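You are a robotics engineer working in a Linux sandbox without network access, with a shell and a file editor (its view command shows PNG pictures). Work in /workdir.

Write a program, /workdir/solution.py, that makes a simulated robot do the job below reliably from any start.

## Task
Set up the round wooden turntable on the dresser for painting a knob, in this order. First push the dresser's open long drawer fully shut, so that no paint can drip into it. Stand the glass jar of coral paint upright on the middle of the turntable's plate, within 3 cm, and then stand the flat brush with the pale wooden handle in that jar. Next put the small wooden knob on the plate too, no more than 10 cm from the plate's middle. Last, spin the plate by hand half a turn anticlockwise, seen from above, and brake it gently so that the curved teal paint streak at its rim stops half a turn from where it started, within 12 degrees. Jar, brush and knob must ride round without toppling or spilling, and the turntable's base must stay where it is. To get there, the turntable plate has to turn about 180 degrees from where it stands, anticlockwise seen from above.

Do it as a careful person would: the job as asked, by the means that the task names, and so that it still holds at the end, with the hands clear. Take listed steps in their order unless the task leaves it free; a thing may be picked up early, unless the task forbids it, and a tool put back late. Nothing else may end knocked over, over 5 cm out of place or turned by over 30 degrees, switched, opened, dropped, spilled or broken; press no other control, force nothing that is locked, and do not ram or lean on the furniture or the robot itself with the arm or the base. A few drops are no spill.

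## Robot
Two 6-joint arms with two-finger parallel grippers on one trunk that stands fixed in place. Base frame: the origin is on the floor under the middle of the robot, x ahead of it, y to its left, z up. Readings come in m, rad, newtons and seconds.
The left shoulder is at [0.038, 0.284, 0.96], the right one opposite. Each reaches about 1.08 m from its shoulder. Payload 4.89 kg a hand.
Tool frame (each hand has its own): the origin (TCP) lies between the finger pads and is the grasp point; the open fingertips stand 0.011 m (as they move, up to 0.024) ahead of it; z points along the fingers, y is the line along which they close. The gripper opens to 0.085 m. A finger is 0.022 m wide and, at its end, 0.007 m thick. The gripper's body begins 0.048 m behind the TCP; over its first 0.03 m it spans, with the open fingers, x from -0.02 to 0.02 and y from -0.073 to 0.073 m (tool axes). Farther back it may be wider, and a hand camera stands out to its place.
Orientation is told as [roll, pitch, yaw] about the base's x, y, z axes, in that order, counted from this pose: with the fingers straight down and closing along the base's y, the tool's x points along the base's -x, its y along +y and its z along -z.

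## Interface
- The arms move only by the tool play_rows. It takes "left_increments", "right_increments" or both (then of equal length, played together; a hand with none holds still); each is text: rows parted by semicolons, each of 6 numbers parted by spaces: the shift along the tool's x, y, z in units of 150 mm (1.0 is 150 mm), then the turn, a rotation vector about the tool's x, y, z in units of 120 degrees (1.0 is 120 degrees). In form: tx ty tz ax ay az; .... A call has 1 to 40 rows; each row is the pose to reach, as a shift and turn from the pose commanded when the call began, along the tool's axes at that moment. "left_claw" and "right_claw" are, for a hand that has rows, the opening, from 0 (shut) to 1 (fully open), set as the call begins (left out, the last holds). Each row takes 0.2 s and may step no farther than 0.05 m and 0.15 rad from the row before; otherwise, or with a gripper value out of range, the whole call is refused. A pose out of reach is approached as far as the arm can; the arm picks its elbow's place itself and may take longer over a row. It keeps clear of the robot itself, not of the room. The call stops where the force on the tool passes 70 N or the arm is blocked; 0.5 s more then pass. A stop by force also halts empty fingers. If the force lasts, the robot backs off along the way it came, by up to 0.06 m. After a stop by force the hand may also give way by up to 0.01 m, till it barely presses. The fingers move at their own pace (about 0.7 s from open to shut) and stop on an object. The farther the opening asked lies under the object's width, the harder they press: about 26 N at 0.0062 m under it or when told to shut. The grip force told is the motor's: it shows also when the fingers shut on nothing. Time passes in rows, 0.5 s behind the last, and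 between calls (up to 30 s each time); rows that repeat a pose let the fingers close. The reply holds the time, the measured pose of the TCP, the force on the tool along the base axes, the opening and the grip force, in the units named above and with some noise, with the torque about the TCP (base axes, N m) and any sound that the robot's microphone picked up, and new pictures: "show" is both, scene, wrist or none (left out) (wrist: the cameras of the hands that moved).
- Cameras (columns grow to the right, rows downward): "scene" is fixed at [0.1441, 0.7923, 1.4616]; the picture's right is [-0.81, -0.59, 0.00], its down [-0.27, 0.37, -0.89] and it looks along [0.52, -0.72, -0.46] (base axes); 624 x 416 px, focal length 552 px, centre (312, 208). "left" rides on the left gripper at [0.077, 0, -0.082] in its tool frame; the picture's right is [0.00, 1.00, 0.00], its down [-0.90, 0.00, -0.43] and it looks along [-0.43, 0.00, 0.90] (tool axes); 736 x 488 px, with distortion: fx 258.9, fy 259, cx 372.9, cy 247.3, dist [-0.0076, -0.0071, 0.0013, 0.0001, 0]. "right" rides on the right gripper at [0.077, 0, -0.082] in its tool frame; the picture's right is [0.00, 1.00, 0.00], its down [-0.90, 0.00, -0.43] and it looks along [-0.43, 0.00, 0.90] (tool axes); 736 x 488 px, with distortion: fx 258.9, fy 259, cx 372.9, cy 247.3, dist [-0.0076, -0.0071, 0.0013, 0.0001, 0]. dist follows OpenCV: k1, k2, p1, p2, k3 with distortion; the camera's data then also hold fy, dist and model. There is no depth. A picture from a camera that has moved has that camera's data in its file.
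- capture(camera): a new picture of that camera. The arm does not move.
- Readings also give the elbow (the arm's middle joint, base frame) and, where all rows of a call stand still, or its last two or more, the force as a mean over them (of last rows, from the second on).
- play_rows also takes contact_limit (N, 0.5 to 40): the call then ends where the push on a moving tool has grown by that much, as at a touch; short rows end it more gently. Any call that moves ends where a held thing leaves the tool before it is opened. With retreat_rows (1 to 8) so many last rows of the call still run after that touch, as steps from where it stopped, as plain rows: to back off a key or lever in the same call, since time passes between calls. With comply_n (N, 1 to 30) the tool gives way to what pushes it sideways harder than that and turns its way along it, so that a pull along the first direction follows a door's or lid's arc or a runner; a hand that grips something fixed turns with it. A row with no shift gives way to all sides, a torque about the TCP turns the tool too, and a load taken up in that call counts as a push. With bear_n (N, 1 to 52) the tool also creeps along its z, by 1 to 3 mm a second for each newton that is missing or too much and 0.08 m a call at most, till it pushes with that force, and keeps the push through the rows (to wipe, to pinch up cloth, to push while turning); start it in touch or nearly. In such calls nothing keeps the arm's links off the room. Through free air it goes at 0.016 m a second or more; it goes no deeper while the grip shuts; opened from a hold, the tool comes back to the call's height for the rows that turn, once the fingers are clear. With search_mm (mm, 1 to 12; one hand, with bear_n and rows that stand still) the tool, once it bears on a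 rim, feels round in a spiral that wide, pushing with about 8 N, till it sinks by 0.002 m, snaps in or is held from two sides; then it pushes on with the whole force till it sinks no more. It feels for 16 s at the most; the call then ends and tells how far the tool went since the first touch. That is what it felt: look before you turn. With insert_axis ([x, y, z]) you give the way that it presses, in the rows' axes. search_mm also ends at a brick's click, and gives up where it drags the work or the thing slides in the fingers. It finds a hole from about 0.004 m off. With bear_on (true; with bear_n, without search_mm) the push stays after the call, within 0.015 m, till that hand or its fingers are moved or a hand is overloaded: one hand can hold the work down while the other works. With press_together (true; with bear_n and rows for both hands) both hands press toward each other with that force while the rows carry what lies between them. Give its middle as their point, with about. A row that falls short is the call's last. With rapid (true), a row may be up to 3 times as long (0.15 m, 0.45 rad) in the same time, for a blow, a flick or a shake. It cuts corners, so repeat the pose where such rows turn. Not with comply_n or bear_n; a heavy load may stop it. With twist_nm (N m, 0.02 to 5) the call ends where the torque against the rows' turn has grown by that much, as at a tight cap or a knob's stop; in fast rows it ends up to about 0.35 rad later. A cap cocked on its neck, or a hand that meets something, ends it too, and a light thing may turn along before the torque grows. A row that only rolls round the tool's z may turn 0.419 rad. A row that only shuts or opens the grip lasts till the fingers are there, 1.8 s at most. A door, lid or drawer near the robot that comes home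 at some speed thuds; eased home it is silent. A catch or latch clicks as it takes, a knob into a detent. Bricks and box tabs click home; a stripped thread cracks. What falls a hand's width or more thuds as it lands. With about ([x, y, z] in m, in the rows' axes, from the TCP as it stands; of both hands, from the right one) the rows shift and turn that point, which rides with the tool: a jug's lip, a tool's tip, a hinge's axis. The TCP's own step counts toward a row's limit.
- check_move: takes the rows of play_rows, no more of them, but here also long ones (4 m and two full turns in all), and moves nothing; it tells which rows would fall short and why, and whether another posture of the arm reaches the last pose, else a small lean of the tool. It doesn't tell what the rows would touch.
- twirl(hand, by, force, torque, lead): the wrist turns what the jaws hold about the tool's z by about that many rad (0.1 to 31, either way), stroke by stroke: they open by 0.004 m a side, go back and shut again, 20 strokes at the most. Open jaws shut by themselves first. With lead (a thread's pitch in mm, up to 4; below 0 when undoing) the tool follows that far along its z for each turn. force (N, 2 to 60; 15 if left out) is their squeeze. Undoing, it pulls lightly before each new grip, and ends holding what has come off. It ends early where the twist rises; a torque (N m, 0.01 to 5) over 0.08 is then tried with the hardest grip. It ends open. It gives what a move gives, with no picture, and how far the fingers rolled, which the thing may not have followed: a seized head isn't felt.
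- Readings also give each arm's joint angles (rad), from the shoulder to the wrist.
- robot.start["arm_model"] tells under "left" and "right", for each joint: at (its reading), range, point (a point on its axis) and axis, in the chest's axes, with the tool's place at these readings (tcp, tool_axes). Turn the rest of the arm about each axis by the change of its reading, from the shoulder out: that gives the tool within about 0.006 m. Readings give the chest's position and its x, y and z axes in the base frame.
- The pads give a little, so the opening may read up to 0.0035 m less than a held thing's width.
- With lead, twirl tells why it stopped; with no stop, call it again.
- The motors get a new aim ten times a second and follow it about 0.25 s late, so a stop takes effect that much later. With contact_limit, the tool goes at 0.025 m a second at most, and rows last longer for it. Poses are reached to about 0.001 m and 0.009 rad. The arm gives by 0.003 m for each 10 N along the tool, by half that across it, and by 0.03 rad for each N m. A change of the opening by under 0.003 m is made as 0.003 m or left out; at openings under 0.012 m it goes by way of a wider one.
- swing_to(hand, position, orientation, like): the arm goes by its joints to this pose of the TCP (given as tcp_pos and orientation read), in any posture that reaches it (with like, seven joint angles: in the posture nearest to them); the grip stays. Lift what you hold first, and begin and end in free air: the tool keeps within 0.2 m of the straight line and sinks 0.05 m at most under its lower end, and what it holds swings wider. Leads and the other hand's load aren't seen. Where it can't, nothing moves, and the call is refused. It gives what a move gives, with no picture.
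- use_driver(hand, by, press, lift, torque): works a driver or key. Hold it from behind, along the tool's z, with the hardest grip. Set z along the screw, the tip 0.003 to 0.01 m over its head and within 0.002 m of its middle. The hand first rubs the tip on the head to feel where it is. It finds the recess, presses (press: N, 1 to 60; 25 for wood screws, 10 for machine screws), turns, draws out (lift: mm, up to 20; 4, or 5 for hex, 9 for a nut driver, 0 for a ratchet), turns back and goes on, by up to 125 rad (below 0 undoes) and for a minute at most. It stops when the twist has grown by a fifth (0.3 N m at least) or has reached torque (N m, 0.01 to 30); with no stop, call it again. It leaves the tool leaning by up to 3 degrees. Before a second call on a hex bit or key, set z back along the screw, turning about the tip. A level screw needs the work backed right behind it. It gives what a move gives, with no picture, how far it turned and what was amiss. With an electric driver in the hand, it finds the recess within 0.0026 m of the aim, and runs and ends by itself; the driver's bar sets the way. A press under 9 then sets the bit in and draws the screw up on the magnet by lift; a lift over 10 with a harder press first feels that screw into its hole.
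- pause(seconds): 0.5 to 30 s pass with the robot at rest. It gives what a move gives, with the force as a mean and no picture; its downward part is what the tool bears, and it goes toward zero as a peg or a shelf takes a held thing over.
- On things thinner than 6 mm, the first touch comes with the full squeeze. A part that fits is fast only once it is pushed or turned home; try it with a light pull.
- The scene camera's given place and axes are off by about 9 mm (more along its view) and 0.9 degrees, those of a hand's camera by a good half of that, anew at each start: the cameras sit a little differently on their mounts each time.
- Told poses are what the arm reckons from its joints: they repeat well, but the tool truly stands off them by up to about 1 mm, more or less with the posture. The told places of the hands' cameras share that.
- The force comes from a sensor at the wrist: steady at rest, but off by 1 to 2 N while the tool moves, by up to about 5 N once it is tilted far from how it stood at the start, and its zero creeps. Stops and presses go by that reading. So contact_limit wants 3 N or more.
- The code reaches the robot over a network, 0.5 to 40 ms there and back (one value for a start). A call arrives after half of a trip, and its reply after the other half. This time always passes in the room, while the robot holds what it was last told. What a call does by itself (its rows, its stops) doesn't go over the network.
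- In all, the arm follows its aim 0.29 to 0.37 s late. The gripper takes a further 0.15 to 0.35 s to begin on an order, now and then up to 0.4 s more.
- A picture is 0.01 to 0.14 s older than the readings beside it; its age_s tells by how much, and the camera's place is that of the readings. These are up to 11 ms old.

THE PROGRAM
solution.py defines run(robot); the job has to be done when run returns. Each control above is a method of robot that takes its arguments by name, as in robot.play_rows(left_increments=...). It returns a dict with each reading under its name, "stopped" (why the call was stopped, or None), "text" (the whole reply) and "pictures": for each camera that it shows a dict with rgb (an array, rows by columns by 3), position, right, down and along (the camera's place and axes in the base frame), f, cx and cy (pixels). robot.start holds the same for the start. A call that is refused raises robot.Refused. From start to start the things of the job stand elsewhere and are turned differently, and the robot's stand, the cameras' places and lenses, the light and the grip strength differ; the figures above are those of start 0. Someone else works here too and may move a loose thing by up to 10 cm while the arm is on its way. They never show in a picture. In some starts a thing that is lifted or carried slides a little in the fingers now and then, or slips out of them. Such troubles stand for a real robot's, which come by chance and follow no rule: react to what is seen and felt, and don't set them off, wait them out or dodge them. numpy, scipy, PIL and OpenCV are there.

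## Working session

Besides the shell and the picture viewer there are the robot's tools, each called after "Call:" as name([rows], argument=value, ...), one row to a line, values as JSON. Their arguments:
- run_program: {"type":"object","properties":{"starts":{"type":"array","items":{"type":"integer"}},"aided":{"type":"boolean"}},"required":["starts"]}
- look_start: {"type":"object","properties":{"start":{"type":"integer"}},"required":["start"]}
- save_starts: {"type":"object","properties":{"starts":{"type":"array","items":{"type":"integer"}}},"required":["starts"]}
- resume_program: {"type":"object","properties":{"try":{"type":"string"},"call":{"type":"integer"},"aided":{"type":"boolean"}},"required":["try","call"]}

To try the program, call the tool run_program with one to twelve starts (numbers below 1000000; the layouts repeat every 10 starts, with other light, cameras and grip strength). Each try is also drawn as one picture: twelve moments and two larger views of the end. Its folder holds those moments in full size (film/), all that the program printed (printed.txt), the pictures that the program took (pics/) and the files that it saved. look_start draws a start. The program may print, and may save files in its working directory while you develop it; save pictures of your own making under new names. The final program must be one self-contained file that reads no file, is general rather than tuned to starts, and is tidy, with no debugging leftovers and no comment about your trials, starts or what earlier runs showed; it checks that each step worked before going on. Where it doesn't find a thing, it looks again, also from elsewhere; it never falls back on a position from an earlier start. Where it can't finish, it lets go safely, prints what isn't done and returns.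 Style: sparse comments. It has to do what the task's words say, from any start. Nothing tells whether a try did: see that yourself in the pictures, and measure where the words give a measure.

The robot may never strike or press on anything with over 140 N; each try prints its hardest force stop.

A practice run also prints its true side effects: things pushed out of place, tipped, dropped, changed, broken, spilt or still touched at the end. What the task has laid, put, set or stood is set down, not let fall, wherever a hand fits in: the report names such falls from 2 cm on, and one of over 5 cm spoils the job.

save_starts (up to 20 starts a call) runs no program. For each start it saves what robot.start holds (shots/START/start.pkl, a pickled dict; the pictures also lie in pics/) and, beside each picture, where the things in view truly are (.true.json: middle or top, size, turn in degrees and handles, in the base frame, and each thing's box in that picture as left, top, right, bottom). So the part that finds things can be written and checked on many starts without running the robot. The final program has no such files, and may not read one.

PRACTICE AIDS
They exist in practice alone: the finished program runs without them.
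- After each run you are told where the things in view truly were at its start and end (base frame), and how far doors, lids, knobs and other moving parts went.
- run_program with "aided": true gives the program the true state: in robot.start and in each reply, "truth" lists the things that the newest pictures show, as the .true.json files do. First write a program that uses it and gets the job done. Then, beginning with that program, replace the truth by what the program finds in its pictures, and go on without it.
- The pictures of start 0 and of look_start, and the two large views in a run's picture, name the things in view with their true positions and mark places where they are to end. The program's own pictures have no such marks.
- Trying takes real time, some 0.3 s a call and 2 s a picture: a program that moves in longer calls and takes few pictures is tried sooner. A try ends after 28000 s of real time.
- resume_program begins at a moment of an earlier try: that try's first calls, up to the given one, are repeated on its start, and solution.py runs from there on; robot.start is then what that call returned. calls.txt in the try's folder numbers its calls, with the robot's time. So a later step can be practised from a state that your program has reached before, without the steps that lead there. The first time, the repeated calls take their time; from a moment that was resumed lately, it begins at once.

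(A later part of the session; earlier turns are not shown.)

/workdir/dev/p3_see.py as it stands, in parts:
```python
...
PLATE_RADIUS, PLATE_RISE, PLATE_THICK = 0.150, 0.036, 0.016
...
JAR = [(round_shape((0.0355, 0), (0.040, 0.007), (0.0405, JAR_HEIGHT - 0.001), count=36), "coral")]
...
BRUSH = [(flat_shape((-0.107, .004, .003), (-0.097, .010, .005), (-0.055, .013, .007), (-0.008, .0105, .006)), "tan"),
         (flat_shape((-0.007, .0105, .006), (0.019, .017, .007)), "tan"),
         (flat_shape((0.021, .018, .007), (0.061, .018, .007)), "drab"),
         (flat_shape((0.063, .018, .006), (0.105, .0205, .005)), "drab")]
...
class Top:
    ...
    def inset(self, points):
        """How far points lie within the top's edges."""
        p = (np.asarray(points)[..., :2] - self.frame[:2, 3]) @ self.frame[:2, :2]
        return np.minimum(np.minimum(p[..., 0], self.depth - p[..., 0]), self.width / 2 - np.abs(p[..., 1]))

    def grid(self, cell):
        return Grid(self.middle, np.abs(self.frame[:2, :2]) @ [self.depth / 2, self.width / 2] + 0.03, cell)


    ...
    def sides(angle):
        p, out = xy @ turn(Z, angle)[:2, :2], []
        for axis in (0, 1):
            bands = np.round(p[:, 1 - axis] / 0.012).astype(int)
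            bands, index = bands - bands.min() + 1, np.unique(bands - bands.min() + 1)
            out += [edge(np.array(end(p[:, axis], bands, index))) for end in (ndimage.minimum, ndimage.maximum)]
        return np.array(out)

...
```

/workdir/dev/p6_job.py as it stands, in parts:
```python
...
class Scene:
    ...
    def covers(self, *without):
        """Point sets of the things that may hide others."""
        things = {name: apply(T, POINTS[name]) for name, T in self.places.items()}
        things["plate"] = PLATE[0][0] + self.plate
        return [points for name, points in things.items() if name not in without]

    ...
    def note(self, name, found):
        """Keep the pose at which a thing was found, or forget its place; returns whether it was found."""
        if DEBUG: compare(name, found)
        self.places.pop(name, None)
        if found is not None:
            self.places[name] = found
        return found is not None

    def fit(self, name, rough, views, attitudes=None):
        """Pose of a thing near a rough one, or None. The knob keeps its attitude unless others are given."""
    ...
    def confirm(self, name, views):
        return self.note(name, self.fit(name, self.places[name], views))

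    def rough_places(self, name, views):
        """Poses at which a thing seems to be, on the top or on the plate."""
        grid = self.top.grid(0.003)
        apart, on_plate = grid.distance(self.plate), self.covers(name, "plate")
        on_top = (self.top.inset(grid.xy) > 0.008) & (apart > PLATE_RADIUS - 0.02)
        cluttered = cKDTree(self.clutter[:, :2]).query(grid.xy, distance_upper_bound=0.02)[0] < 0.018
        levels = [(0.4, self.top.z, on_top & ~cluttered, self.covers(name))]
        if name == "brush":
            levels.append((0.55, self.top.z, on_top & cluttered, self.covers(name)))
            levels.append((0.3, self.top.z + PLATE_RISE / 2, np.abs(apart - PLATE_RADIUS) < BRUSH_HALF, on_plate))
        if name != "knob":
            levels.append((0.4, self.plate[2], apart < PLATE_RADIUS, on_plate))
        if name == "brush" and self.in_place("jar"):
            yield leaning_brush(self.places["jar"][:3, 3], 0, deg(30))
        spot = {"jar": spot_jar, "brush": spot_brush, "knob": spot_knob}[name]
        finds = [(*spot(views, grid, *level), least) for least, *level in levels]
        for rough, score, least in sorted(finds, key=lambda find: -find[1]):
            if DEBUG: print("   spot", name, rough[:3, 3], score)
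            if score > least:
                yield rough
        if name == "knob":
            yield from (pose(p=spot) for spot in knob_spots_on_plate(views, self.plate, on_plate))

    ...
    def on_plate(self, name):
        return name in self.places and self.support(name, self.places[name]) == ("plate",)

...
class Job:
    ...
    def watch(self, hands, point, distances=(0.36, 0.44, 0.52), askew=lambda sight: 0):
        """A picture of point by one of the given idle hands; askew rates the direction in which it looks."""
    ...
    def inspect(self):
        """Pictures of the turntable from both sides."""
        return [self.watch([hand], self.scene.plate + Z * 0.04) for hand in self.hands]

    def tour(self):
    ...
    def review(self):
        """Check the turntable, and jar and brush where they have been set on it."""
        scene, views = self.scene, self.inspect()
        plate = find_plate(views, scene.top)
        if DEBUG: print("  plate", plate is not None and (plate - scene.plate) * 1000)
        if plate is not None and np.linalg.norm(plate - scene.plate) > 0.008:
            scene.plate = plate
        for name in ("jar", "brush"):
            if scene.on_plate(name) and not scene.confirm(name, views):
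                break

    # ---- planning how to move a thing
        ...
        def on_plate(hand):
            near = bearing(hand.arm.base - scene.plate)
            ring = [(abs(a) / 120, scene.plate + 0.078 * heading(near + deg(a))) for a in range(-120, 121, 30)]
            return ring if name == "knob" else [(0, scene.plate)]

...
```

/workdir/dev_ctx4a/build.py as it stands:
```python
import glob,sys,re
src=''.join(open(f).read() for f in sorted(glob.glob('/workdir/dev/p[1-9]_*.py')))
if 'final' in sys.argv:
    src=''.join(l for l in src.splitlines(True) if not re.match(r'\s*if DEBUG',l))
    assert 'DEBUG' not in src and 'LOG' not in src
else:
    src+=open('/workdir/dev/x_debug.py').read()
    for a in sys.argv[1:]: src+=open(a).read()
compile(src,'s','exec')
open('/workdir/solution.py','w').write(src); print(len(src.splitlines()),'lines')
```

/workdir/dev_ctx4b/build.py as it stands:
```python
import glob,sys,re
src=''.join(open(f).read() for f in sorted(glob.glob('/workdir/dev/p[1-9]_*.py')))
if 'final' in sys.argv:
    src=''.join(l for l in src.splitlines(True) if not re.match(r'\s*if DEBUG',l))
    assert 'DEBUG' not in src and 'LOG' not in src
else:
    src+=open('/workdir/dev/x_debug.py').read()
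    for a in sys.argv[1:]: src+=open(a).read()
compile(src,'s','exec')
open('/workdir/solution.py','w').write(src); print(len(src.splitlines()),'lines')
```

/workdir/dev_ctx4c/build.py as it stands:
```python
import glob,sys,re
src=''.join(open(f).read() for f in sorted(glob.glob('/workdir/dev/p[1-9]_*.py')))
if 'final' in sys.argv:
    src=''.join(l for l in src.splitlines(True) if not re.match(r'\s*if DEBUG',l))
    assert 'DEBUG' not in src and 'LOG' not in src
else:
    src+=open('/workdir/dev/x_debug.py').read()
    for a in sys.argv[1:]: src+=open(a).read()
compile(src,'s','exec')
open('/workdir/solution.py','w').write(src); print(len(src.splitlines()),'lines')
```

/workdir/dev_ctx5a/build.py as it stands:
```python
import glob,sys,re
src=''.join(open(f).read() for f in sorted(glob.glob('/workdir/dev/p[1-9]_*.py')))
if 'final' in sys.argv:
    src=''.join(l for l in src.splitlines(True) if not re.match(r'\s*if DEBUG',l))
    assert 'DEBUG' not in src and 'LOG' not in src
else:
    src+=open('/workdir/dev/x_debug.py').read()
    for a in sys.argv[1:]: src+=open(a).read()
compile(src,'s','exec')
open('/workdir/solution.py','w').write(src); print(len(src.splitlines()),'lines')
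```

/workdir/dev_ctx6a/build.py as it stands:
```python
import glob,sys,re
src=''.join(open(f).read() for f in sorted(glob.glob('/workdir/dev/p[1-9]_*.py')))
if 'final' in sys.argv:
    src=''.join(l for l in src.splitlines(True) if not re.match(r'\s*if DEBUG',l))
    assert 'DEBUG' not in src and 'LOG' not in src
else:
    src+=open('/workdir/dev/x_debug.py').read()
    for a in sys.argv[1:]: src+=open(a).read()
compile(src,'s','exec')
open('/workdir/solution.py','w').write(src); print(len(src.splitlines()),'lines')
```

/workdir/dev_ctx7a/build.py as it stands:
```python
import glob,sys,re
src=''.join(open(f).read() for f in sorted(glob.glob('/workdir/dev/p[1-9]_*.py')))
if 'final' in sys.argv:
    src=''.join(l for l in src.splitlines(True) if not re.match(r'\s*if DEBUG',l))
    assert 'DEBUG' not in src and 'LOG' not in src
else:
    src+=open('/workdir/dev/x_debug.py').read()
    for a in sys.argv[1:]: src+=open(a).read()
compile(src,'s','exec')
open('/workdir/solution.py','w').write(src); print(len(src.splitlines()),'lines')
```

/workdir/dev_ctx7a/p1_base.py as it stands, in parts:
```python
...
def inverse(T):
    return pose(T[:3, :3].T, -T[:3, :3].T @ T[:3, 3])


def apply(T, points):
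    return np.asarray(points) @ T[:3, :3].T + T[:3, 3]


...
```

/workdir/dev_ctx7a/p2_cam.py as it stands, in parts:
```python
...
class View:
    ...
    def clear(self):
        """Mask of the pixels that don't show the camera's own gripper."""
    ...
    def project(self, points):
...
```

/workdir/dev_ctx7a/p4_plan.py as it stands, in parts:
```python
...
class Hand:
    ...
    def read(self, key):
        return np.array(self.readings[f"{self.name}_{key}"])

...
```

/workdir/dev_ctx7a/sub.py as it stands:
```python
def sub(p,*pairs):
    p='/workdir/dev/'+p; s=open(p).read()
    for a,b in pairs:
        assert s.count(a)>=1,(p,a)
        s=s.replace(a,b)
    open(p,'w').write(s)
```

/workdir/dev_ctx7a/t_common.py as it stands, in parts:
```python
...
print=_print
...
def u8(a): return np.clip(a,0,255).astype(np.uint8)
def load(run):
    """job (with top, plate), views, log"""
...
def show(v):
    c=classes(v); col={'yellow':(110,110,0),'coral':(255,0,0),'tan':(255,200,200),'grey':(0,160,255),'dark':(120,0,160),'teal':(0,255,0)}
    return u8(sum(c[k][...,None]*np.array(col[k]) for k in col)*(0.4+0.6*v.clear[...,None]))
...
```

```bash
cd /workdir/dev
for s in 215 5765 135 225 305 315 325 335; do echo == $s; grep -E "PLAN brush|set down brush|in hand|Trying|NUDGE|examine|PLAN knob|set down knob|brush in jar" ../runs/023_start$s/trace.txt | cut -c1-175; done; grep -v "pic " ../runs/023_start225/trace.txt | grep -n "" | sed -n '70,135p' | cut -c1-150
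```

```text
== 215
  PLAN brush None
  PLAN brush right cost 2.23 grip 1.26 tilt 23 yaw -18 open 0.059 held [ 0.041 -0.     0.018] -> tilt 23 yaw -20 [ 0.91  -0.223  0.913] axis z 1.00 [2, 1, 2]
  set down brush [0.     0.     0.1481]
  PLAN brush right cost 1.10 grip 0.59 tilt 12 yaw -20 open 0.047 held [-0.061  0.     0.018] -> tilt 71 yaw -9 [ 0.791 -0.004  1.042] axis z 0.52 [1, 30]
   in hand (0, np.float64(0.0)) [3.4772 0.8234 0.7289 0.7785] [0.0327 0.8518 0.9277 0.6682]
  set down brush [0.     0.     3.3086]
   brush in jar 354.0 38.0 [ 0.7976 -0.0037  1.0347] [1.0707] [0.7316]
  PLAN knob left cost 0.44 grip 0.00 tilt 20 yaw -2 open 0.06 held [-0.003  0.     0.028] -> tilt 20 yaw -21 [0.694 0.04  0.941] axis z 1.00 [2, 1, 2]
  set down knob [ 0.     0.    -0.642]
    pic 25 left ['fetch', 'examine_knob', 'watch']
    pic 26 right ['fetch', 'examine_knob', 'watch']
    pic 27 left ['fetch', 'examine_knob', 'watch']
   brush in jar 354.0 38.0 [ 0.7977 -0.0048  1.0361] [0.978] [0.7122]
    pic 34 right ['check_load', 'examine_knob', 'watch']
    pic 35 left ['check_load', 'examine_knob', 'watch']
    pic 36 right ['check_load', 'examine_knob', 'watch']
   brush in jar 174.0 38.0 [0.7239 0.0013 1.0352] [0.7141] [0.7964]
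== 5765
  PLAN brush None
  PLAN brush right cost 2.20 grip 1.16 tilt 42 yaw -18 open 0.047 held [-0.053  0.     0.017] -> tilt 42 yaw -20 [ 0.94  -0.194  0.914] axis z 1.00 [2, 1, 2]
  set down brush [ 0.     0.    -1.037]
  PLAN brush right cost 1.33 grip 0.76 tilt 23 yaw -20 open 0.047 held [-0.058  0.     0.018] -> tilt 82 yaw -24 [ 0.786 -0.012  1.043] axis z 0.52 [1, 25]
   in hand (0, np.float64(0.06981317007977318)) [0.9818 0.3037 0.4183 0.9242] [0.2246 0.0318 0.1545 0.456 ]
  set down brush [0.     0.     4.8889]
   brush in jar 330.0 38.0 [ 0.7932 -0.0182  1.0356] [0.8922] [0.9518]
  PLAN knob left cost 0.47 grip 0.00 tilt 20 yaw -2 open 0.06 held [-0.003  0.     0.028] -> tilt 20 yaw -21 [0.693 0.039 0.942] axis z 1.00 [2, 1, 2]
  set down knob [0.     0.     0.1481]
    pic 25 left ['fetch', 'examine_knob', 'watch']
    pic 26 right ['fetch', 'examine_knob', 'watch']
    pic 27 left ['fetch', 'examine_knob', 'watch']
   brush in jar 330.0 38.0 [ 0.7889 -0.0171  1.0337] [0.8823] [0.9846]
    pic 34 right ['check_load', 'examine_knob', 'watch']
    pic 35 left ['check_load', 'examine_knob', 'watch']
    pic 36 right ['check_load', 'examine_knob', 'watch']
   brush in jar 150.0 38.0 [0.7303 0.018  1.036 ] [0.6125] [0.9125]
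== 135
  PLAN brush None
  PLAN brush right cost 2.24 grip 1.14 tilt 42 yaw -17 open 0.047 held [-0.053 -0.     0.017] -> tilt 42 yaw -20 [ 0.938 -0.222  0.913] axis z 1.00 [2, 1, 2]
  set down brush [0.     0.     0.1481]
  PLAN brush right cost 1.34 grip 0.76 tilt 23 yaw -20 open 0.047 held [-0.058  0.     0.018] -> tilt 82 yaw -24 [ 0.788 -0.009  1.042] axis z 0.52 [2, 27]
   in hand (0.008, np.float64(0.06981317007977318)) [1.2764 0.9183 0.6624 1.0298] [0.1204 0.0204 0.1651 0.4226]
  set down brush [ 0.     -0.      2.5185]
   brush in jar 336.0 38.0 [ 0.7919 -0.0108  1.0348] [0.9434] [0.9279]
  PLAN knob left cost 0.45 grip 0.00 tilt 20 yaw -2 open 0.06 held [-0.003  0.     0.028] -> tilt 20 yaw -21 [0.694 0.041 0.941] axis z 1.00 [2, 1, 2]
  set down knob [0.     0.     0.9383]
    pic 25 left ['fetch', 'examine_knob', 'watch']
    pic 26 right ['fetch', 'examine_knob', 'watch']
    pic 27 left ['fetch', 'examine_knob', 'watch']
   brush in jar 336.0 38.0 [ 0.7926 -0.0127  1.0343] [0.8137] [0.8167]
    pic 34 right ['check_load', 'examine_knob', 'watch']
    pic 35 left ['check_load', 'examine_knob', 'watch']
    pic 36 right ['check_load', 'examine_knob', 'watch']
   brush in jar 150.0 38.0 [0.7261 0.0186 1.0353] [0.5127] [0.788]
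== 225
  PLAN brush None
  PLAN brush right cost 2.24 grip 1.19 tilt 42 yaw -17 open 0.047 held [-0.053  0.     0.017] -> tilt 42 yaw -20 [ 0.938 -0.193  0.913] axis z 1.00 [2, 1, 2]
  set down brush [ 0.      0.     -0.2469]
  PLAN brush right cost 1.33 grip 0.76 tilt 23 yaw -20 open 0.047 held [-0.058  0.     0.018] -> tilt 82 yaw -24 [ 0.784 -0.011  1.042] axis z 0.52 [1, 25]
   in hand (0, np.float64(0.06981317007977318)) [1.0784 0.1123 0.8001 0.955 ] [0.2235 0.03   0.1548 0.4267]
  set down brush [0.     0.     0.1481]
  PLAN knob left cost 0.53 grip 0.00 tilt 20 yaw -2 open 0.06 held [-0.003  0.     0.028] -> tilt 20 yaw -21 [0.692 0.041 0.941] axis z 1.00 [1, 9]
  set down knob [0.     0.     0.1481]
    pic 32 left ['fetch', 'examine_knob', 'watch']
    pic 33 right ['fetch', 'examine_knob', 'watch']
    pic 34 left ['fetch', 'examine_knob', 'watch']
   brush in jar 336.0 38.0 [ 0.7905 -0.0132  1.0354] [0.8799] [0.8]
    pic 41 right ['check_load', 'examine_knob', 'watch']
    pic 42 left ['check_load', 'examine_knob', 'watch']
    pic 43 right ['check_load', 'examine_knob', 'watch']
   brush in jar 150.0 38.0 [0.7321 0.0078 1.0349] [0.6121] [0.8213]
== 305
  PLAN brush None
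  PLAN brush right cost 2.24 grip 1.15 tilt 42 yaw -18 open 0.047 held [-0.053 -0.     0.017] -> tilt 42 yaw -20 [ 0.941 -0.22   0.912] axis z 1.00 [2, 1, 2]
  set down brush [0.     0.     0.1481]
  PLAN brush right cost 1.34 grip 0.76 tilt 23 yaw -20 open 0.047 held [-0.058  0.     0.018] -> tilt 82 yaw -24 [ 0.787 -0.01   1.042] axis z 0.52 [2, 27]
   in hand (0, np.float64(0.0)) [1.1811 0.1761 0.5853 0.9338] [0.1794 0.0314 0.1683 0.4527]
  set down brush [ 0.      0.     -3.0123]
   brush in jar 336.0 38.0 [ 0.7907 -0.0138  1.0342] [0.9628] [0.7722]
  PLAN knob left cost 0.46 grip 0.00 tilt 20 yaw -2 open 0.06 held [-0.003  0.     0.028] -> tilt 20 yaw -21 [0.693 0.041 0.94 ] axis z 1.00 [2, 1, 2]
  set down knob [ 0.      0.     -0.2469]
    pic 25 left ['fetch', 'examine_knob', 'watch']
    pic 26 right ['fetch', 'examine_knob', 'watch']
    pic 27 left ['fetch', 'examine_knob', 'watch']
   brush in jar 336.0 38.0 [ 0.7944 -0.0132  1.0342] [0.8856] [0.7581]
    pic 34 right ['check_load', 'examine_knob', 'watch']
    pic 35 left ['check_load', 'examine_knob', 'watch']
    pic 36 right ['check_load', 'examine_knob', 'watch']
   brush in jar 150.0 38.0 [0.7279 0.0129 1.0347] [0.5268] [0.7804]
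== 315
  PLAN brush None
  PLAN brush right cost 2.26 grip 1.16 tilt 42 yaw -17 open 0.047 held [-0.053  0.     0.017] -> tilt 42 yaw -20 [ 0.939 -0.219  0.913] axis z 1.00 [2, 1, 2]
  set down brush [ 0.      0.     -0.2469]
  PLAN brush right cost 1.33 grip 0.76 tilt 23 yaw -20 open 0.047 held [-0.058  0.     0.018] -> tilt 82 yaw -24 [ 0.787 -0.008  1.042] axis z 0.52 [1, 25]
   in hand (0, np.float64(0.0)) [1.0481 0.7744 0.7002 0.9171] [0.1986 0.0281 0.1517 0.4666]
  set down brush [ 0.      0.     -2.2222]
   brush in jar 336.0 38.0 [ 0.7902 -0.0083  1.037 ] [1.0188] [0.9071]
  PLAN knob left cost 0.44 grip 0.00 tilt 20 yaw -2 open 0.06 held [-0.003  0.     0.028] -> tilt 20 yaw -21 [0.693 0.042 0.941] axis z 1.00 [2, 1, 2]
  set down knob [ 0.     0.    -0.642]
    pic 25 left ['fetch', 'examine_knob', 'watch']
    pic 26 right ['fetch', 'examine_knob', 'watch']
    pic 27 left ['fetch', 'examine_knob', 'watch']
   brush in jar 336.0 38.0 [ 0.7948 -0.0154  1.0286] [0.9258] [0.9354]
    pic 34 right ['check_load', 'examine_knob', 'watch']
    pic 35 left ['check_load', 'examine_knob', 'watch']
    pic 36 right ['check_load', 'examine_knob', 'watch']
   brush in jar 156.0 38.0 [0.7284 0.0087 1.0356] [0.7311] [0.8342]
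== 325
  PLAN brush None
  PLAN brush right cost 2.18 grip 1.15 tilt 42 yaw -17 open 0.047 held [-0.053 -0.     0.017] -> tilt 42 yaw -20 [ 0.941 -0.19   0.912] axis z 1.00 [2, 1, 2]
  set down brush [0.     0.     0.1481]
  PLAN brush right cost 1.34 grip 0.76 tilt 23 yaw -20 open 0.047 held [-0.058  0.     0.018] -> tilt 82 yaw -24 [ 0.784 -0.008  1.041] axis z 0.52 [1, 29]
   in hand (0, np.float64(0.0)) [0.9524 0.7158 0.4507 0.9243] [0.225  0.0405 0.1566 0.4463]
  set down brush [ 0.     -0.     -1.4321]
   brush in jar 336.0 38.0 [ 0.7893 -0.0058  1.0377] [1.1174] [0.8412]
  PLAN knob left cost 0.50 grip 0.00 tilt 20 yaw -2 open 0.06 held [-0.003  0.     0.028] -> tilt 20 yaw -21 [0.692 0.042 0.94 ] axis z 1.00 [2, 1, 2]
  set down knob [ 0.     0.    -0.642]
    pic 25 left ['fetch', 'examine_knob', 'watch']
    pic 26 right ['fetch', 'examine_knob', 'watch']
    pic 27 left ['fetch', 'examine_knob', 'watch']
   brush in jar 336.0 38.0 [ 0.7882 -0.0122  1.035 ] [0.8386] [0.7903]
    pic 34 right ['check_load', 'examine_knob', 'watch']
    pic 35 left ['check_load', 'examine_knob', 'watch']
    pic 36 right ['check_load', 'examine_knob', 'watch']
   brush in jar 150.0 38.0 [0.7313 0.0145 1.0346] [0.7134] [0.8678]
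== 335
  PLAN brush None
  PLAN brush right cost 2.23 grip 1.20 tilt 42 yaw -18 open 0.047 held [-0.053  0.     0.017] -> tilt 42 yaw -20 [ 0.941 -0.193  0.912] axis z 1.00 [2, 1, 2]
  set down brush [0.     0.     0.9383]
  PLAN brush right cost 1.34 grip 0.76 tilt 23 yaw -20 open 0.047 held [-0.058  0.     0.018] -> tilt 82 yaw -24 [ 0.794 -0.017  1.042] axis z 0.52 [1, 29]
   in hand (0, np.float64(-0.13962634015954636)) [ 1.6148 -1.7059 30.0305  0.1242] [ 0.1584  0.0041 -0.0028 -0.0001]
  set down brush [0.     0.     3.3086]
   brush in jar 336.0 38.0 [ 0.7999 -0.023   1.0337] [1.1942] [0.8246]
  PLAN knob left cost 0.45 grip 0.00 tilt 20 yaw -2 open 0.06 held [-0.003  0.     0.028] -> tilt 20 yaw -21 [0.693 0.04  0.94 ] axis z 1.00 [2, 1, 2]
  set down knob [ 0.      0.     -0.2469]
    pic 25 left ['fetch', 'examine_knob', 'watch']
    pic 26 right ['fetch', 'examine_knob', 'watch']
    pic 27 left ['fetch', 'examine_knob', 'watch']
   brush in jar 336.0 38.0 [ 0.7997 -0.0207  1.0337] [0.9373] [0.7701]
    pic 34 right ['check_load', 'examine_knob', 'watch']
    pic 35 left ['check_load', 'examine_knob', 'watch']
    pic 36 right ['check_load', 'examine_knob', 'watch']
   brush in jar 150.0 38.0 [0.7193 0.0209 1.0364] [0.6567] [0.6191]
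70:     . r 124.5 [ 0.9982 -0.2287  0.9491] [-1.1 -1.3 -2.2] 0.0267  
71:     . r 125.5 [ 0.9885 -0.2415  0.9493] [-0.8 -1.2 -2.1] 0.0267  
72:     . r 126.3 [ 0.9886 -0.2415  0.9495] [-1.  -1.3 -2. ] 0.0267  
73:     . r 127.5 [ 0.9886 -0.2414  0.9419] [-1.2 -1.5 -0.9] 0.0265  
74:     . r 129.8 [ 0.9884 -0.2409  0.9294] [-1.9 -2.   0.2] 0.0265 stopped in row 9 (right hand): the force on the tool changed by as much as  
75:  set down brush [ 0.      0.     -0.2469]
76:     . r 131.1 [ 0.9884 -0.2409  0.9294] [-1.3 -2.1 -0.5] 0.0467  
77:     . r 133.9 [ 0.8857 -0.2143  1.0194] [-1.1 -1.6 -1.1] 0.0473  
78:  PLAN brush right cost 1.33 grip 0.76 tilt 23 yaw -20 open 0.047 held [-0.058  0.     0.018] -> tilt 82 yaw -24 [ 0.784 -0.011  1.042] axis z 0.52
79:     . r 135.3 [ 0.9259 -0.2271  1.0344] [-0.5 -0.9 -0.8] 0.0473  
80:   fit brush [0.9426 0.9984 0.9353 0.8587] [1.0001 0.9946 0.8913 0.7086]
81:  FOUND brush [ 0.939 -0.22   0.913] 158 0
82:     . r 136.9 [ 0.978  -0.2369  0.9658] [-0.2 -1.2 -0.4] 0.0473  
83:   fit brush [ 0.9201  0.8627  0.5666 87.7218] [ 1.0006  0.9719  0.2762 -0.0206]
84:  FOUND brush [ 0.937 -0.22   0.913] 158 0
85:     . r 137.9 [ 0.9764 -0.2359  0.9656] [-0.4 -0.8 -0.6] 0.0473  
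86:     . r 140.6 [ 0.99   -0.2408  0.9307] [-0.8 -0.6 -0.6] 0.0467  
87:     . r 142.4 [ 0.9905 -0.2411  0.9309] [-0.5 -1.  -0.5] 0.0267  
88:     . r 143.9 [ 0.9905 -0.241   0.9756] [-0.6 -0.9 -1.5] 0.0267  
89:     . r 152.5 [ 0.8127 -0.0236  1.2152] [-3.5 -3.4 -2.2] 0.0267  
90:     . r 153.4 [ 0.8127 -0.0234  1.2152] [-3.8 -3.4 -2.1] 0.0267  
91:     . l 156.0 [0.6811 0.1731 1.3891] [-0.6 -0.4 -1. ] 0.0853  
92:     . l 158.7 [0.4397 0.3795 1.2996] [-0.8 -0.3 -1.2] 0.0853  
93:   in hand (0, np.float64(0.06981317007977318)) [1.0784 0.1123 0.8001 0.955 ] [0.2235 0.03   0.1548 0.4267]
94:  FOUND brush [ 0.8   -0.018  1.157] 156 62
95:     . r 159.6 [ 0.8127 -0.0233  1.2151] [-2.8 -2.8 -1.5] 0.0267  
96:     . r 164.6 [ 0.7963 -0.016   1.1117] [-3.  -3.3 -1.2] 0.0267  
97:     . r 166.7 [ 0.7963 -0.0162  1.101 ] [-2.3 -3.3 -0.9] 0.0267 stopped in row 8 (right hand): the force on the tool changed by as much as  
98:  set down brush [0.     0.     0.1481]
99:     . r 168.0 [ 0.7963 -0.0162  1.101 ] [-2.7 -3.3 -1. ] 0.0473  
100:     . r 170.4 [0.7053 0.024  1.1448] [-2.9 -3.9 -2. ] 0.0473  
101:     . l 172.5 [0.5696 0.1936 1.2943] [ 0.  -0.2 -1. ] 0.0853  
102:  plate False
103:   fit jar [0.4972] [1.]
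104:  FOUND jar None None
105:     . l 173.8 [0.5705 0.1953 1.2952] [-0.4 -1.2 -1.6] 0.0853  
106:   spot jar [ 0.6684 -0.5138  0.9045] 0.49
107:   fit jar [0.6088] [0.7231]
108:   spot jar [0.7464 0.0112 0.9405] 0.376
109:  FOUND jar None None
110:     . l 176.8 [0.6208 0.2002 1.1596] [ 0.7 -1.1 -0.1] 0.0853  
111:   spot jar [ 0.6684 -0.5138  0.9045] 0.49
112:   fit jar [0.6088] [0.7231]
113:   spot jar [0.7464 0.0112 0.9405] 0.373
114:  FOUND jar None None
115:     . l 179.7 [0.7007 0.28   1.1703] [-0.7 -0.5 -1. ] 0.0853  
116:     . r 183.6 [ 0.6992 -0.2792  1.1704] [-0.4  0.  -1.1] 0.0853  
117:   spot jar [ 0.6684 -0.5138  0.9045] 0.49
118:   fit jar [0.6088] [0.7231]
119:   spot jar [0.7584 0.0052 0.9405] 0.452
120:   fit jar [0.5248] [1.]
121:  FOUND jar None None
122:     . l 185.9 [0.8004 0.2196 1.2005] [-0.4 -1.  -1.3] 0.0853  
123:     . r 187.9 [ 0.7987 -0.2189  1.2013] [-1.4 -1.3 -0.6] 0.0853  
124:   spot jar [0.7554 0.0052 0.9405] 0.668
125:   fit jar [0.7318] [0.9721]
126:  FOUND jar [0.755 0.003 0.983] 0 0
127:Done: stand the brush in the jar
128:  PLAN knob left cost 0.53 grip 0.00 tilt 20 yaw -2 open 0.06 held [-0.003  0.     0.028] -> tilt 20 yaw -21 [0.692 0.041 0.941] axis z 1.00 [1, 9
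129:     . r 191.6 [ 0.4396 -0.3795  1.2986] [-0.3 -0.6 -1. ] 0.0853  
130:     . l 193.2 [0.7098 0.2745 1.0485] [-0.2 -0.6 -0.2] 0.0605  
131:   fit knob [0.5739 0.4506] [1. 1.] 0.982 [(0, 78)]
132:  FOUND knob [0.764 0.273 0.92 ] 0 0
133:     . l 195.2 [0.7617 0.272  0.9785] [-0.5 -0.7 -0.9] 0.0605  
134:   fit knob [0.6061 0.5586] [1. 1.] 0.966 [(0, 135)]
135:  FOUND knob [0.764 0.272 0.92 ] 0 0
```

```bash
cd /workdir/dev && cat > t22.py <<'E'
from t_common import *
from PIL import Image
j,V,L=load('023_start225'); S=j.scene
for i,l in enumerate(L[17:26],17): print(i,l['hand'],l['caller'][-3:])
k=[i for i,l in enumerate(L) if 'brush_has_swung' in l['caller']][0]
def marked(i):
    v=V[i]; im=u8(v.rgb).copy(); im[~v.clear.astype(bool)]//=2
    return im
a=marked(k); hold,grip,aim=L[k]['holds']['right']; T=aim@inverse(grip); h=j.hands[1]; h.aim=aim; h.readings['right_opening']=0.0267
S.places=dict(L[k]['places'])
for p,col in [(apply(T,p),(0,255,0)) for p,_ in BRUSH]+[(p,(255,0,255)) for p in h.covers()+S.covers('plate')]:
    cv2.polylines(a,[np.round(cv2.convexHull(V[k].project(p).astype(np.float32))).astype(np.int32)],True,col,1)
b=marked(k+1)
cv2.polylines(b,[np.round(cv2.convexHull(V[k+1].project(JAR[0][0]+[0.6684,-0.5138,0.9045]).astype(np.float32))).astype(np.int32)],True,(0,255,0),1)
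c=marked(k+2)
cv2.polylines(c,[np.round(cv2.convexHull(V[k+2].project(JAR[0][0]+[0.6684,-0.5138,0.9045]).astype(np.float32))).astype(np.int32)],True,(0,255,0),1)
Image.fromarray(np.vstack([np.hstack([a,b]),np.hstack([c,show(V[k+1])])])).save('/tmp/a.png')
E
OMP_NUM_THREADS=1 python3 t22.py
```

```text
17 right ['fetch', 'pick', 'recheck']
18 right ['fetch', 'pick', 'recheck']
19 right ['fetch', 'pick', 'recheck']
20 left ['put', 'brush_has_swung', 'watch']
21 left ['review', 'inspect', 'watch']
22 right ['review', 'inspect', 'watch']
23 left ['tour', 'inspect', 'watch']
24 right ['tour', 'inspect', 'watch']
25 left ['arrange', 'search', 'tour']
```

View /tmp/a.png

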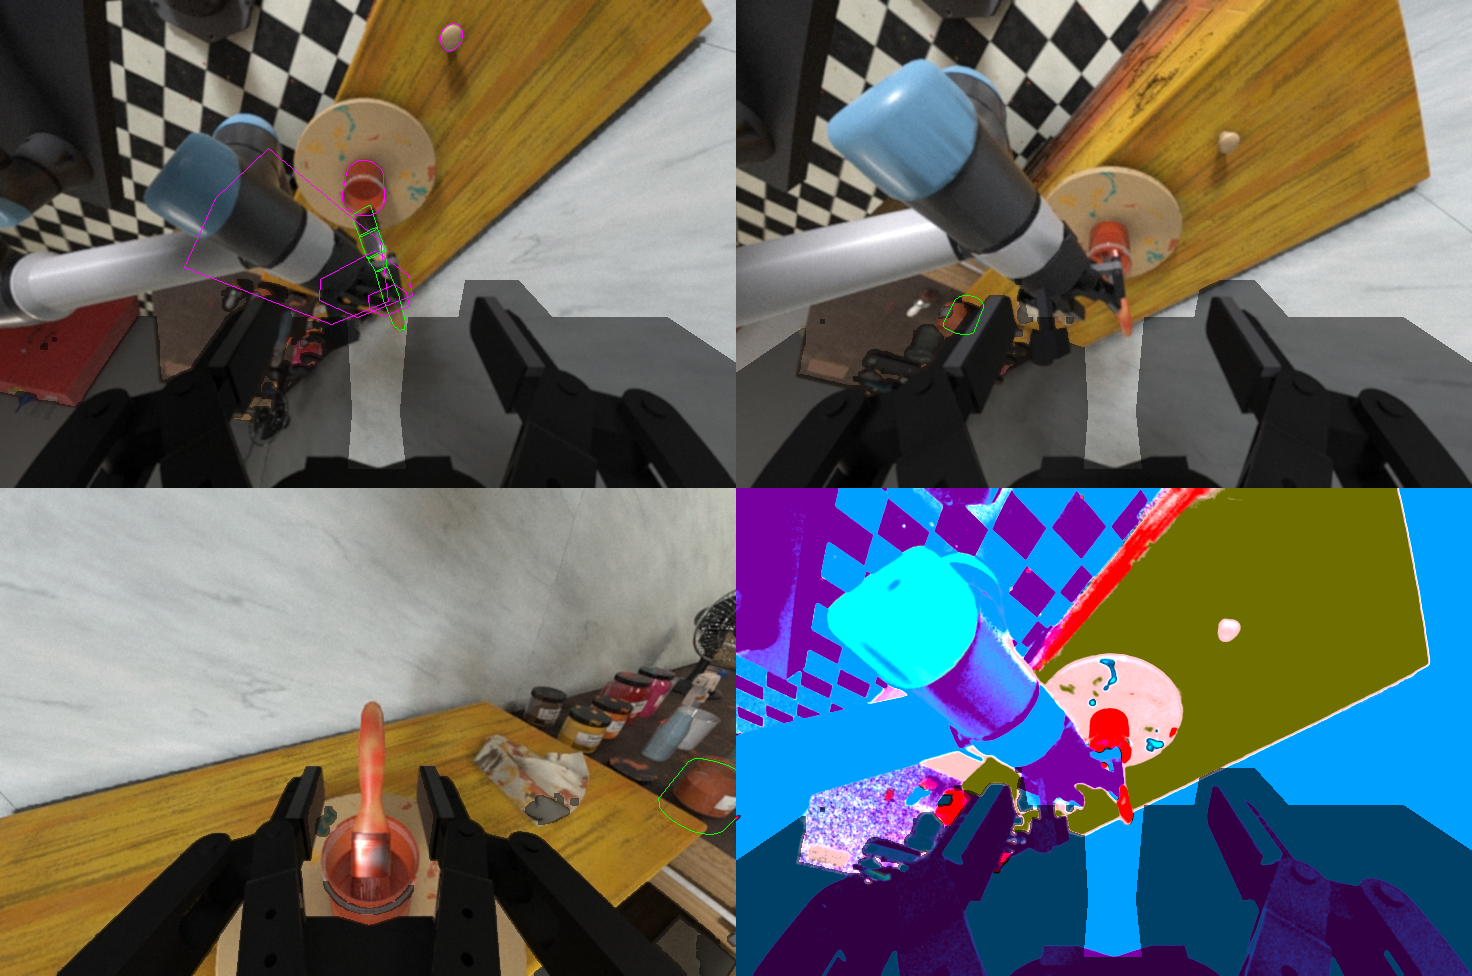

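```bash
cd /workdir/dev && python3 - <<'E'
from sub import sub
sub('p6_job.py',('''        """Pictures of the turntable from both sides."""
        return [self.watch([hand], self.scene.plate + Z * 0.04) for hand in self.hands]
''','''        """Pictures of the turntable from both sides. The nearer hand moves first, so as not to hide it."""
        point = self.scene.plate + Z * 0.04
        hands = sorted(self.hands, key=lambda hand: np.linalg.norm(hand.aim[:3, 3] - point))
        return [self.watch([hand], point) for hand in hands]
'''),('''        for name in ("jar", "brush"):
            if scene.on_plate(name) and not scene.confirm(name, views):
                break
''','''        for name in filter(scene.on_plate, ("jar", "brush")):
            scene.note(name, scene.fit(name, scene.places[name], views) if "jar" in scene.places else None)
'''),('''        on_top = (self.top.inset(grid.xy) > 0.008) & (apart > PLATE_RADIUS - 0.02)
''','''        on_top = (self.top.inset(grid.xy) > (0.025 if name == "jar" else 0.008)) & (apart > PLATE_RADIUS - 0.02)
'''))
E
cat p2_cam.py | sed -n 1,110p; cat x_inject.py
```

```text
# ---------------------------------------------------------------- cameras

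CAMERA = pose(np.array([[0, 1, 0], [-0.9028, 0, -0.43], [-0.43, 0, 0.9028]]).T, (0.077, 0, -0.081))


def tip_ahead(opening):
    return 0.024 - 0.013 * (max(opening, 0) / 0.085) ** 2.7


class Grid:
    """A raster on a level plane: rows run along x, columns along y."""

    def __init__(self, middle, half, cell):
        half = np.broadcast_to(half, 2)
        self.cell = cell
        self.corner = np.asarray(middle[:2], float) - half
        self.shape = tuple(np.round(2 * half / cell).astype(int) + 1)
        self.xy = self.place(np.moveaxis(np.indices(self.shape), 0, -1))

    def place(self, index):
        return self.corner + np.asarray(index) * self.cell

    def points(self, z):
        return np.dstack([self.xy, np.full(self.shape, z)])

    def distance(self, p):
        return np.linalg.norm(self.xy - np.asarray(p)[:2], axis=-1)


class View:
    """A hand camera's picture. mounts holds each camera's correction to its told place."""

    def __init__(self, hand, picture, mounts, opening=0.085):
        self.hand, self.mounts, self.opening = hand, mounts, opening
        self.rgb = np.asarray(picture["rgb"], np.float32)
        axes = np.array([picture["right"], picture["down"], picture["along"]]).T
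        self.told = pose(Rotation.from_matrix(axes).as_matrix(), picture["position"])
        self.f = np.array([picture["f"], picture.get("fy", picture["f"])])
        self.centre = np.array([picture["cx"], picture["cy"]])
        self.dist = np.array(picture.get("dist", np.zeros(5)), float)
        self.classes = None

    @property
    def place(self):
        return self.told @ self.mounts[self.hand]

    @property
    def eye(self):
        return self.place[:3, 3]

    def clear(self):
        """Mask of the pixels that don't show the camera's own gripper."""
        near = np.zeros(self.rgb.shape[:2], np.uint8)
        y = self.opening / 2
        boxes = [(0.014, s * (y - 0.003), s * (y + 0.018), -0.03, tip_ahead(self.opening) + 0.004) for s in (-1, 1)]
        boxes += [(0.022, s * min(y, 0.01), s * (y + 0.045), -0.075, -0.018) for s in (-1, 1)]
        boxes += [(0.04, -0.04, 0.04, -0.085, -0.064)]
        for x, y0, y1, z0, z1 in boxes:
            corners = list(itertools.product((-x, x), (y0, y1), (z0, z1)))
            cv2.fillConvexPoly(near, self.hull(apply(inverse(CAMERA @ self.mounts[self.hand]), corners)), 1)
        warm, yellow, light = colours(blur(self.rgb, 1))
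        drab = (warm + yellow < 0.25) | (light < 3.9)
        return cv2.dilate(near & drab, np.ones((5, 5))) == 0

    def hull(self, own):
        """Rough outline in pixels of points given in the camera's own axes."""
        uv = own[:, :2] / np.maximum(own[:, 2:], 0.003) * self.f + self.centre
        return cv2.convexHull(np.round(np.clip(uv, -20000, 20000)).astype(np.int32))

    def project(self, points):
        c = apply(inverse(self.place), points)
        depth = np.maximum(c[..., 2], 1e-6)
        x, y = np.clip(c[..., 0] / depth, -2, 2), np.clip(c[..., 1] / depth, -2, 2)
        k1, k2, p1, p2, k3 = self.dist
        r = x * x + y * y
        u = x * k + 2 * p1 * x * y + p2 * (r + 2 * x * x)
        v = y * k + 2 * p2 * x * y + p1 * (r + 2 * y * y)
        uv = np.stack([u, v], -1) * self.f + self.centre
        return np.where(((depth > 0.01) & (r < 3.9))[..., None], uv, -1000.0)

    def directions(self, uv):
        """Lines of sight in the camera's own axes."""
        K = np.array([[self.f[0], 0, self.centre[0]], [0, self.f[1], self.centre[1]], [0, 0, 1]])
        n = cv2.undistortPoints(np.asarray(uv, float).reshape(-1, 1, 2), K, self.dist)[:, 0]
        return np.column_stack([n, np.ones(len(n))])

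    def sample(self, points, image=None):
        """Picture values at an array of points, and which of the points are in sight."""
        points = np.asarray(points)
        uv = self.project(points).astype(np.float32)
        uv = uv if points.ndim == 3 else uv.reshape(1, -1, 2)
        image = self.rgb if image is None else image
        values = cv2.remap(image, uv, None, cv2.INTER_LINEAR, borderMode=cv2.BORDER_REPLICATE)
        seen = cv2.remap(self.clear.astype(np.uint8), uv, None, cv2.INTER_NEAREST) > 0
        return values.reshape(points.shape[:-1] + image.shape[2:]), seen.reshape(points.shape[:-1])


def blur(image, sigma):
    return cv2.GaussianBlur(np.asarray(image, np.float32), (0, 0), sigma)


def colours(rgb):
    """Log ratios red/green and green/blue, and log brightness."""
    r, g, b = np.moveaxis(np.log(rgb + 6.0), -1, 0)
    return r - g, g - b, (r + g) / 2


# ---- dev only: injected faults
DROP, MOVE, NUDGE = {"brush": 1, "knob": 1, "jar": 1}, False, 1
RNG = []
_run2 = run
def run(robot):
    RNG.append(np.random.default_rng(int(np.asarray(robot.start["pictures"]["scene"]["rgb"], np.int64).sum())))
    _run2(robot)
_put = Job.put
def put(self, plan, targets):
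    hand, name = plan.hand, plan.hand.holds
    if DROP.get(name):
        DROP[name] -= 1
        rows = []
        for leg in plan.legs:
            rows += resample([rows[-1] if rows else hand.aim, *leg], 0.018, 0.063, True)
        k = int(len(rows) * RNG[0].uniform(*{"jar": (0.1, 0.45), "brush": (0.1, 0.6), "knob": (0.5, 1)}[name]))
        hand.play(rows[:k])
        print("  INJECT drop", name, k, len(rows), (hand.aim @ inverse(hand.grip))[:3, 3])
        hand.holds = None
        hand.play((rows[k:] + [rows[-1]] * 3)[:3], plan.grip.opening)
        hand.holds = name
        hand.set_fingers(0)
        hand.holds = None
        raise Trouble("injected")
    _put(self, plan, targets)
Job.put = put
_shut = Job.shut_drawer
def shut_drawer(self):
    if MOVE:
        for name in THINGS:
            for _ in range(50):
                T = shifted(self.scene.places[name], RNG[0].uniform(0.02, 0.1) * heading(RNG[0].uniform(0, 7)))
                if self.scene.free_places(name, [T], 0.02) and RNG[0].random() < 0.02:
                    print("  INJECT move", name, T[:3, 3] - self.scene.places[name][:3, 3])
                    self.scene.places[name] = T
                    break
    self.scene.drawer = None if SKIP_DRAWER else self.scene.drawer
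    _shut(self) if not SKIP_DRAWER else None
SKIP_DRAWER = False
Job.shut_drawer = shut_drawer
_targets = Job.targets
def targets(self, name):
    global NUDGE
    if name == "brush" and NUDGE:
        NUDGE -= 1
        return []
    return _targets(self, name)
Job.targets = targets
```

```bash
cd /workdir/runs && ls 023_start225; python3 - <<'E'
import glob,re,numpy as np
n=0
for f in sorted(glob.glob('/workdir/runs/0[12]*_start*/trace.txt')):
    T=open(f).read()
    if 'INJECT' in T or ' G x' in T: continue
    n+=1
    for name in ('jar','brush','knob'):
        m=re.findall(r'FOUND %s (\[.*?\]|None)'%name,T)
        if len(m)<2: continue
        if 'None' in m[:3]: print(f.split('/')[-2],name,m[:4]); continue
        p=[np.array(v.strip('[]').split(),float) for v in m[:3]]
        if max(np.linalg.norm(q-p[0]) for q in p)>0.012: print(f.split('/')[-2],name,m[:4])
print(n)
E
```

```text
cal.pkl
calls.txt
film
film.png
log.pkl
pics
printed.txt
solution.py
trace.txt
015_start2 brush ['[ 0.871 -0.18   0.914]', '[ 0.871 -0.181  0.914]', 'None', '[ 0.87  -0.179  0.914]']
55
```

```bash
cd /workdir/runs && python3 - <<'E'
import glob,re,json,numpy as np
N={"jar": "mixing jar", "knob": "wooden knob", "brush": "flat brush"}
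def truth(i):
    T={}
    for c in ('left','right','scene'):
        for t in json.load(open(f'/workdir/shots/{i%10}/pics/000_{c}.true.json'))['things']: T[t['name']]=t
    return T
n=0; worst=0
for f in sorted(glob.glob('/workdir/runs/0[012]*_start*/trace.txt')):
    T=open(f).read(); i=int(f.split('start')[1].split('/')[0]); tr=truth(i); n+=1
    for name in N:
        m=re.findall(r'FOUND %s (\[.*?\]|None)'%name,T)
        if not m or N[name] not in tr: continue
        if m[0]=='None': print(f,name,'None'); continue
        d=np.linalg.norm(np.array(m[0].strip('[]').split(),float)[:2]-tr[N[name]]['centre'][:2]); worst=max(worst,d)
        if d>0.012: print(f,name,d)
print(n,worst)
E
```

```text
/workdir/runs/007_start0/trace.txt knob None
90 0.008062257748298557
```

```bash
cd /workdir/dev && python3 build.py final && cd .. && awk 'length>120' solution.py | wc -l; grep -n -i -E "debug|truth|trial|start [0-9]|open\(|pickle" solution.py; python3 -m pyflakes solution.py 2>/dev/null | head; sed -n 1,30p solution.py; cp solution.py solution_final_024.py; rm -rf dev_ctx7b; cp -r dev dev_ctx7b
```

```text
1852 lines
0
533:                    trial = self.enclosed(place(*(x + move)), pictures)
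534:                    if trial[:, 0].sum() > best[:, 0].sum():
535:                        x, best = x + move, trial
import collections
import contextlib
import functools
import itertools
import math

import cv2
import numpy as np
from scipy import ndimage
from scipy.optimize import least_squares
from scipy.spatial import cKDTree
from scipy.spatial.distance import cdist
from scipy.spatial.transform import Rotation

HANDS = ("left", "right")
X, Y, Z = np.eye(3)
FINGERS_DOWN = np.diag([-1.0, 1.0, -1.0])
deg = math.radians


class Trouble(Exception):
    """A step that could not be done."""


# ---------------------------------------------------------------- geometry

def unit(v):
    v = np.asarray(v, float)
    return v / np.linalg.norm(v)
```

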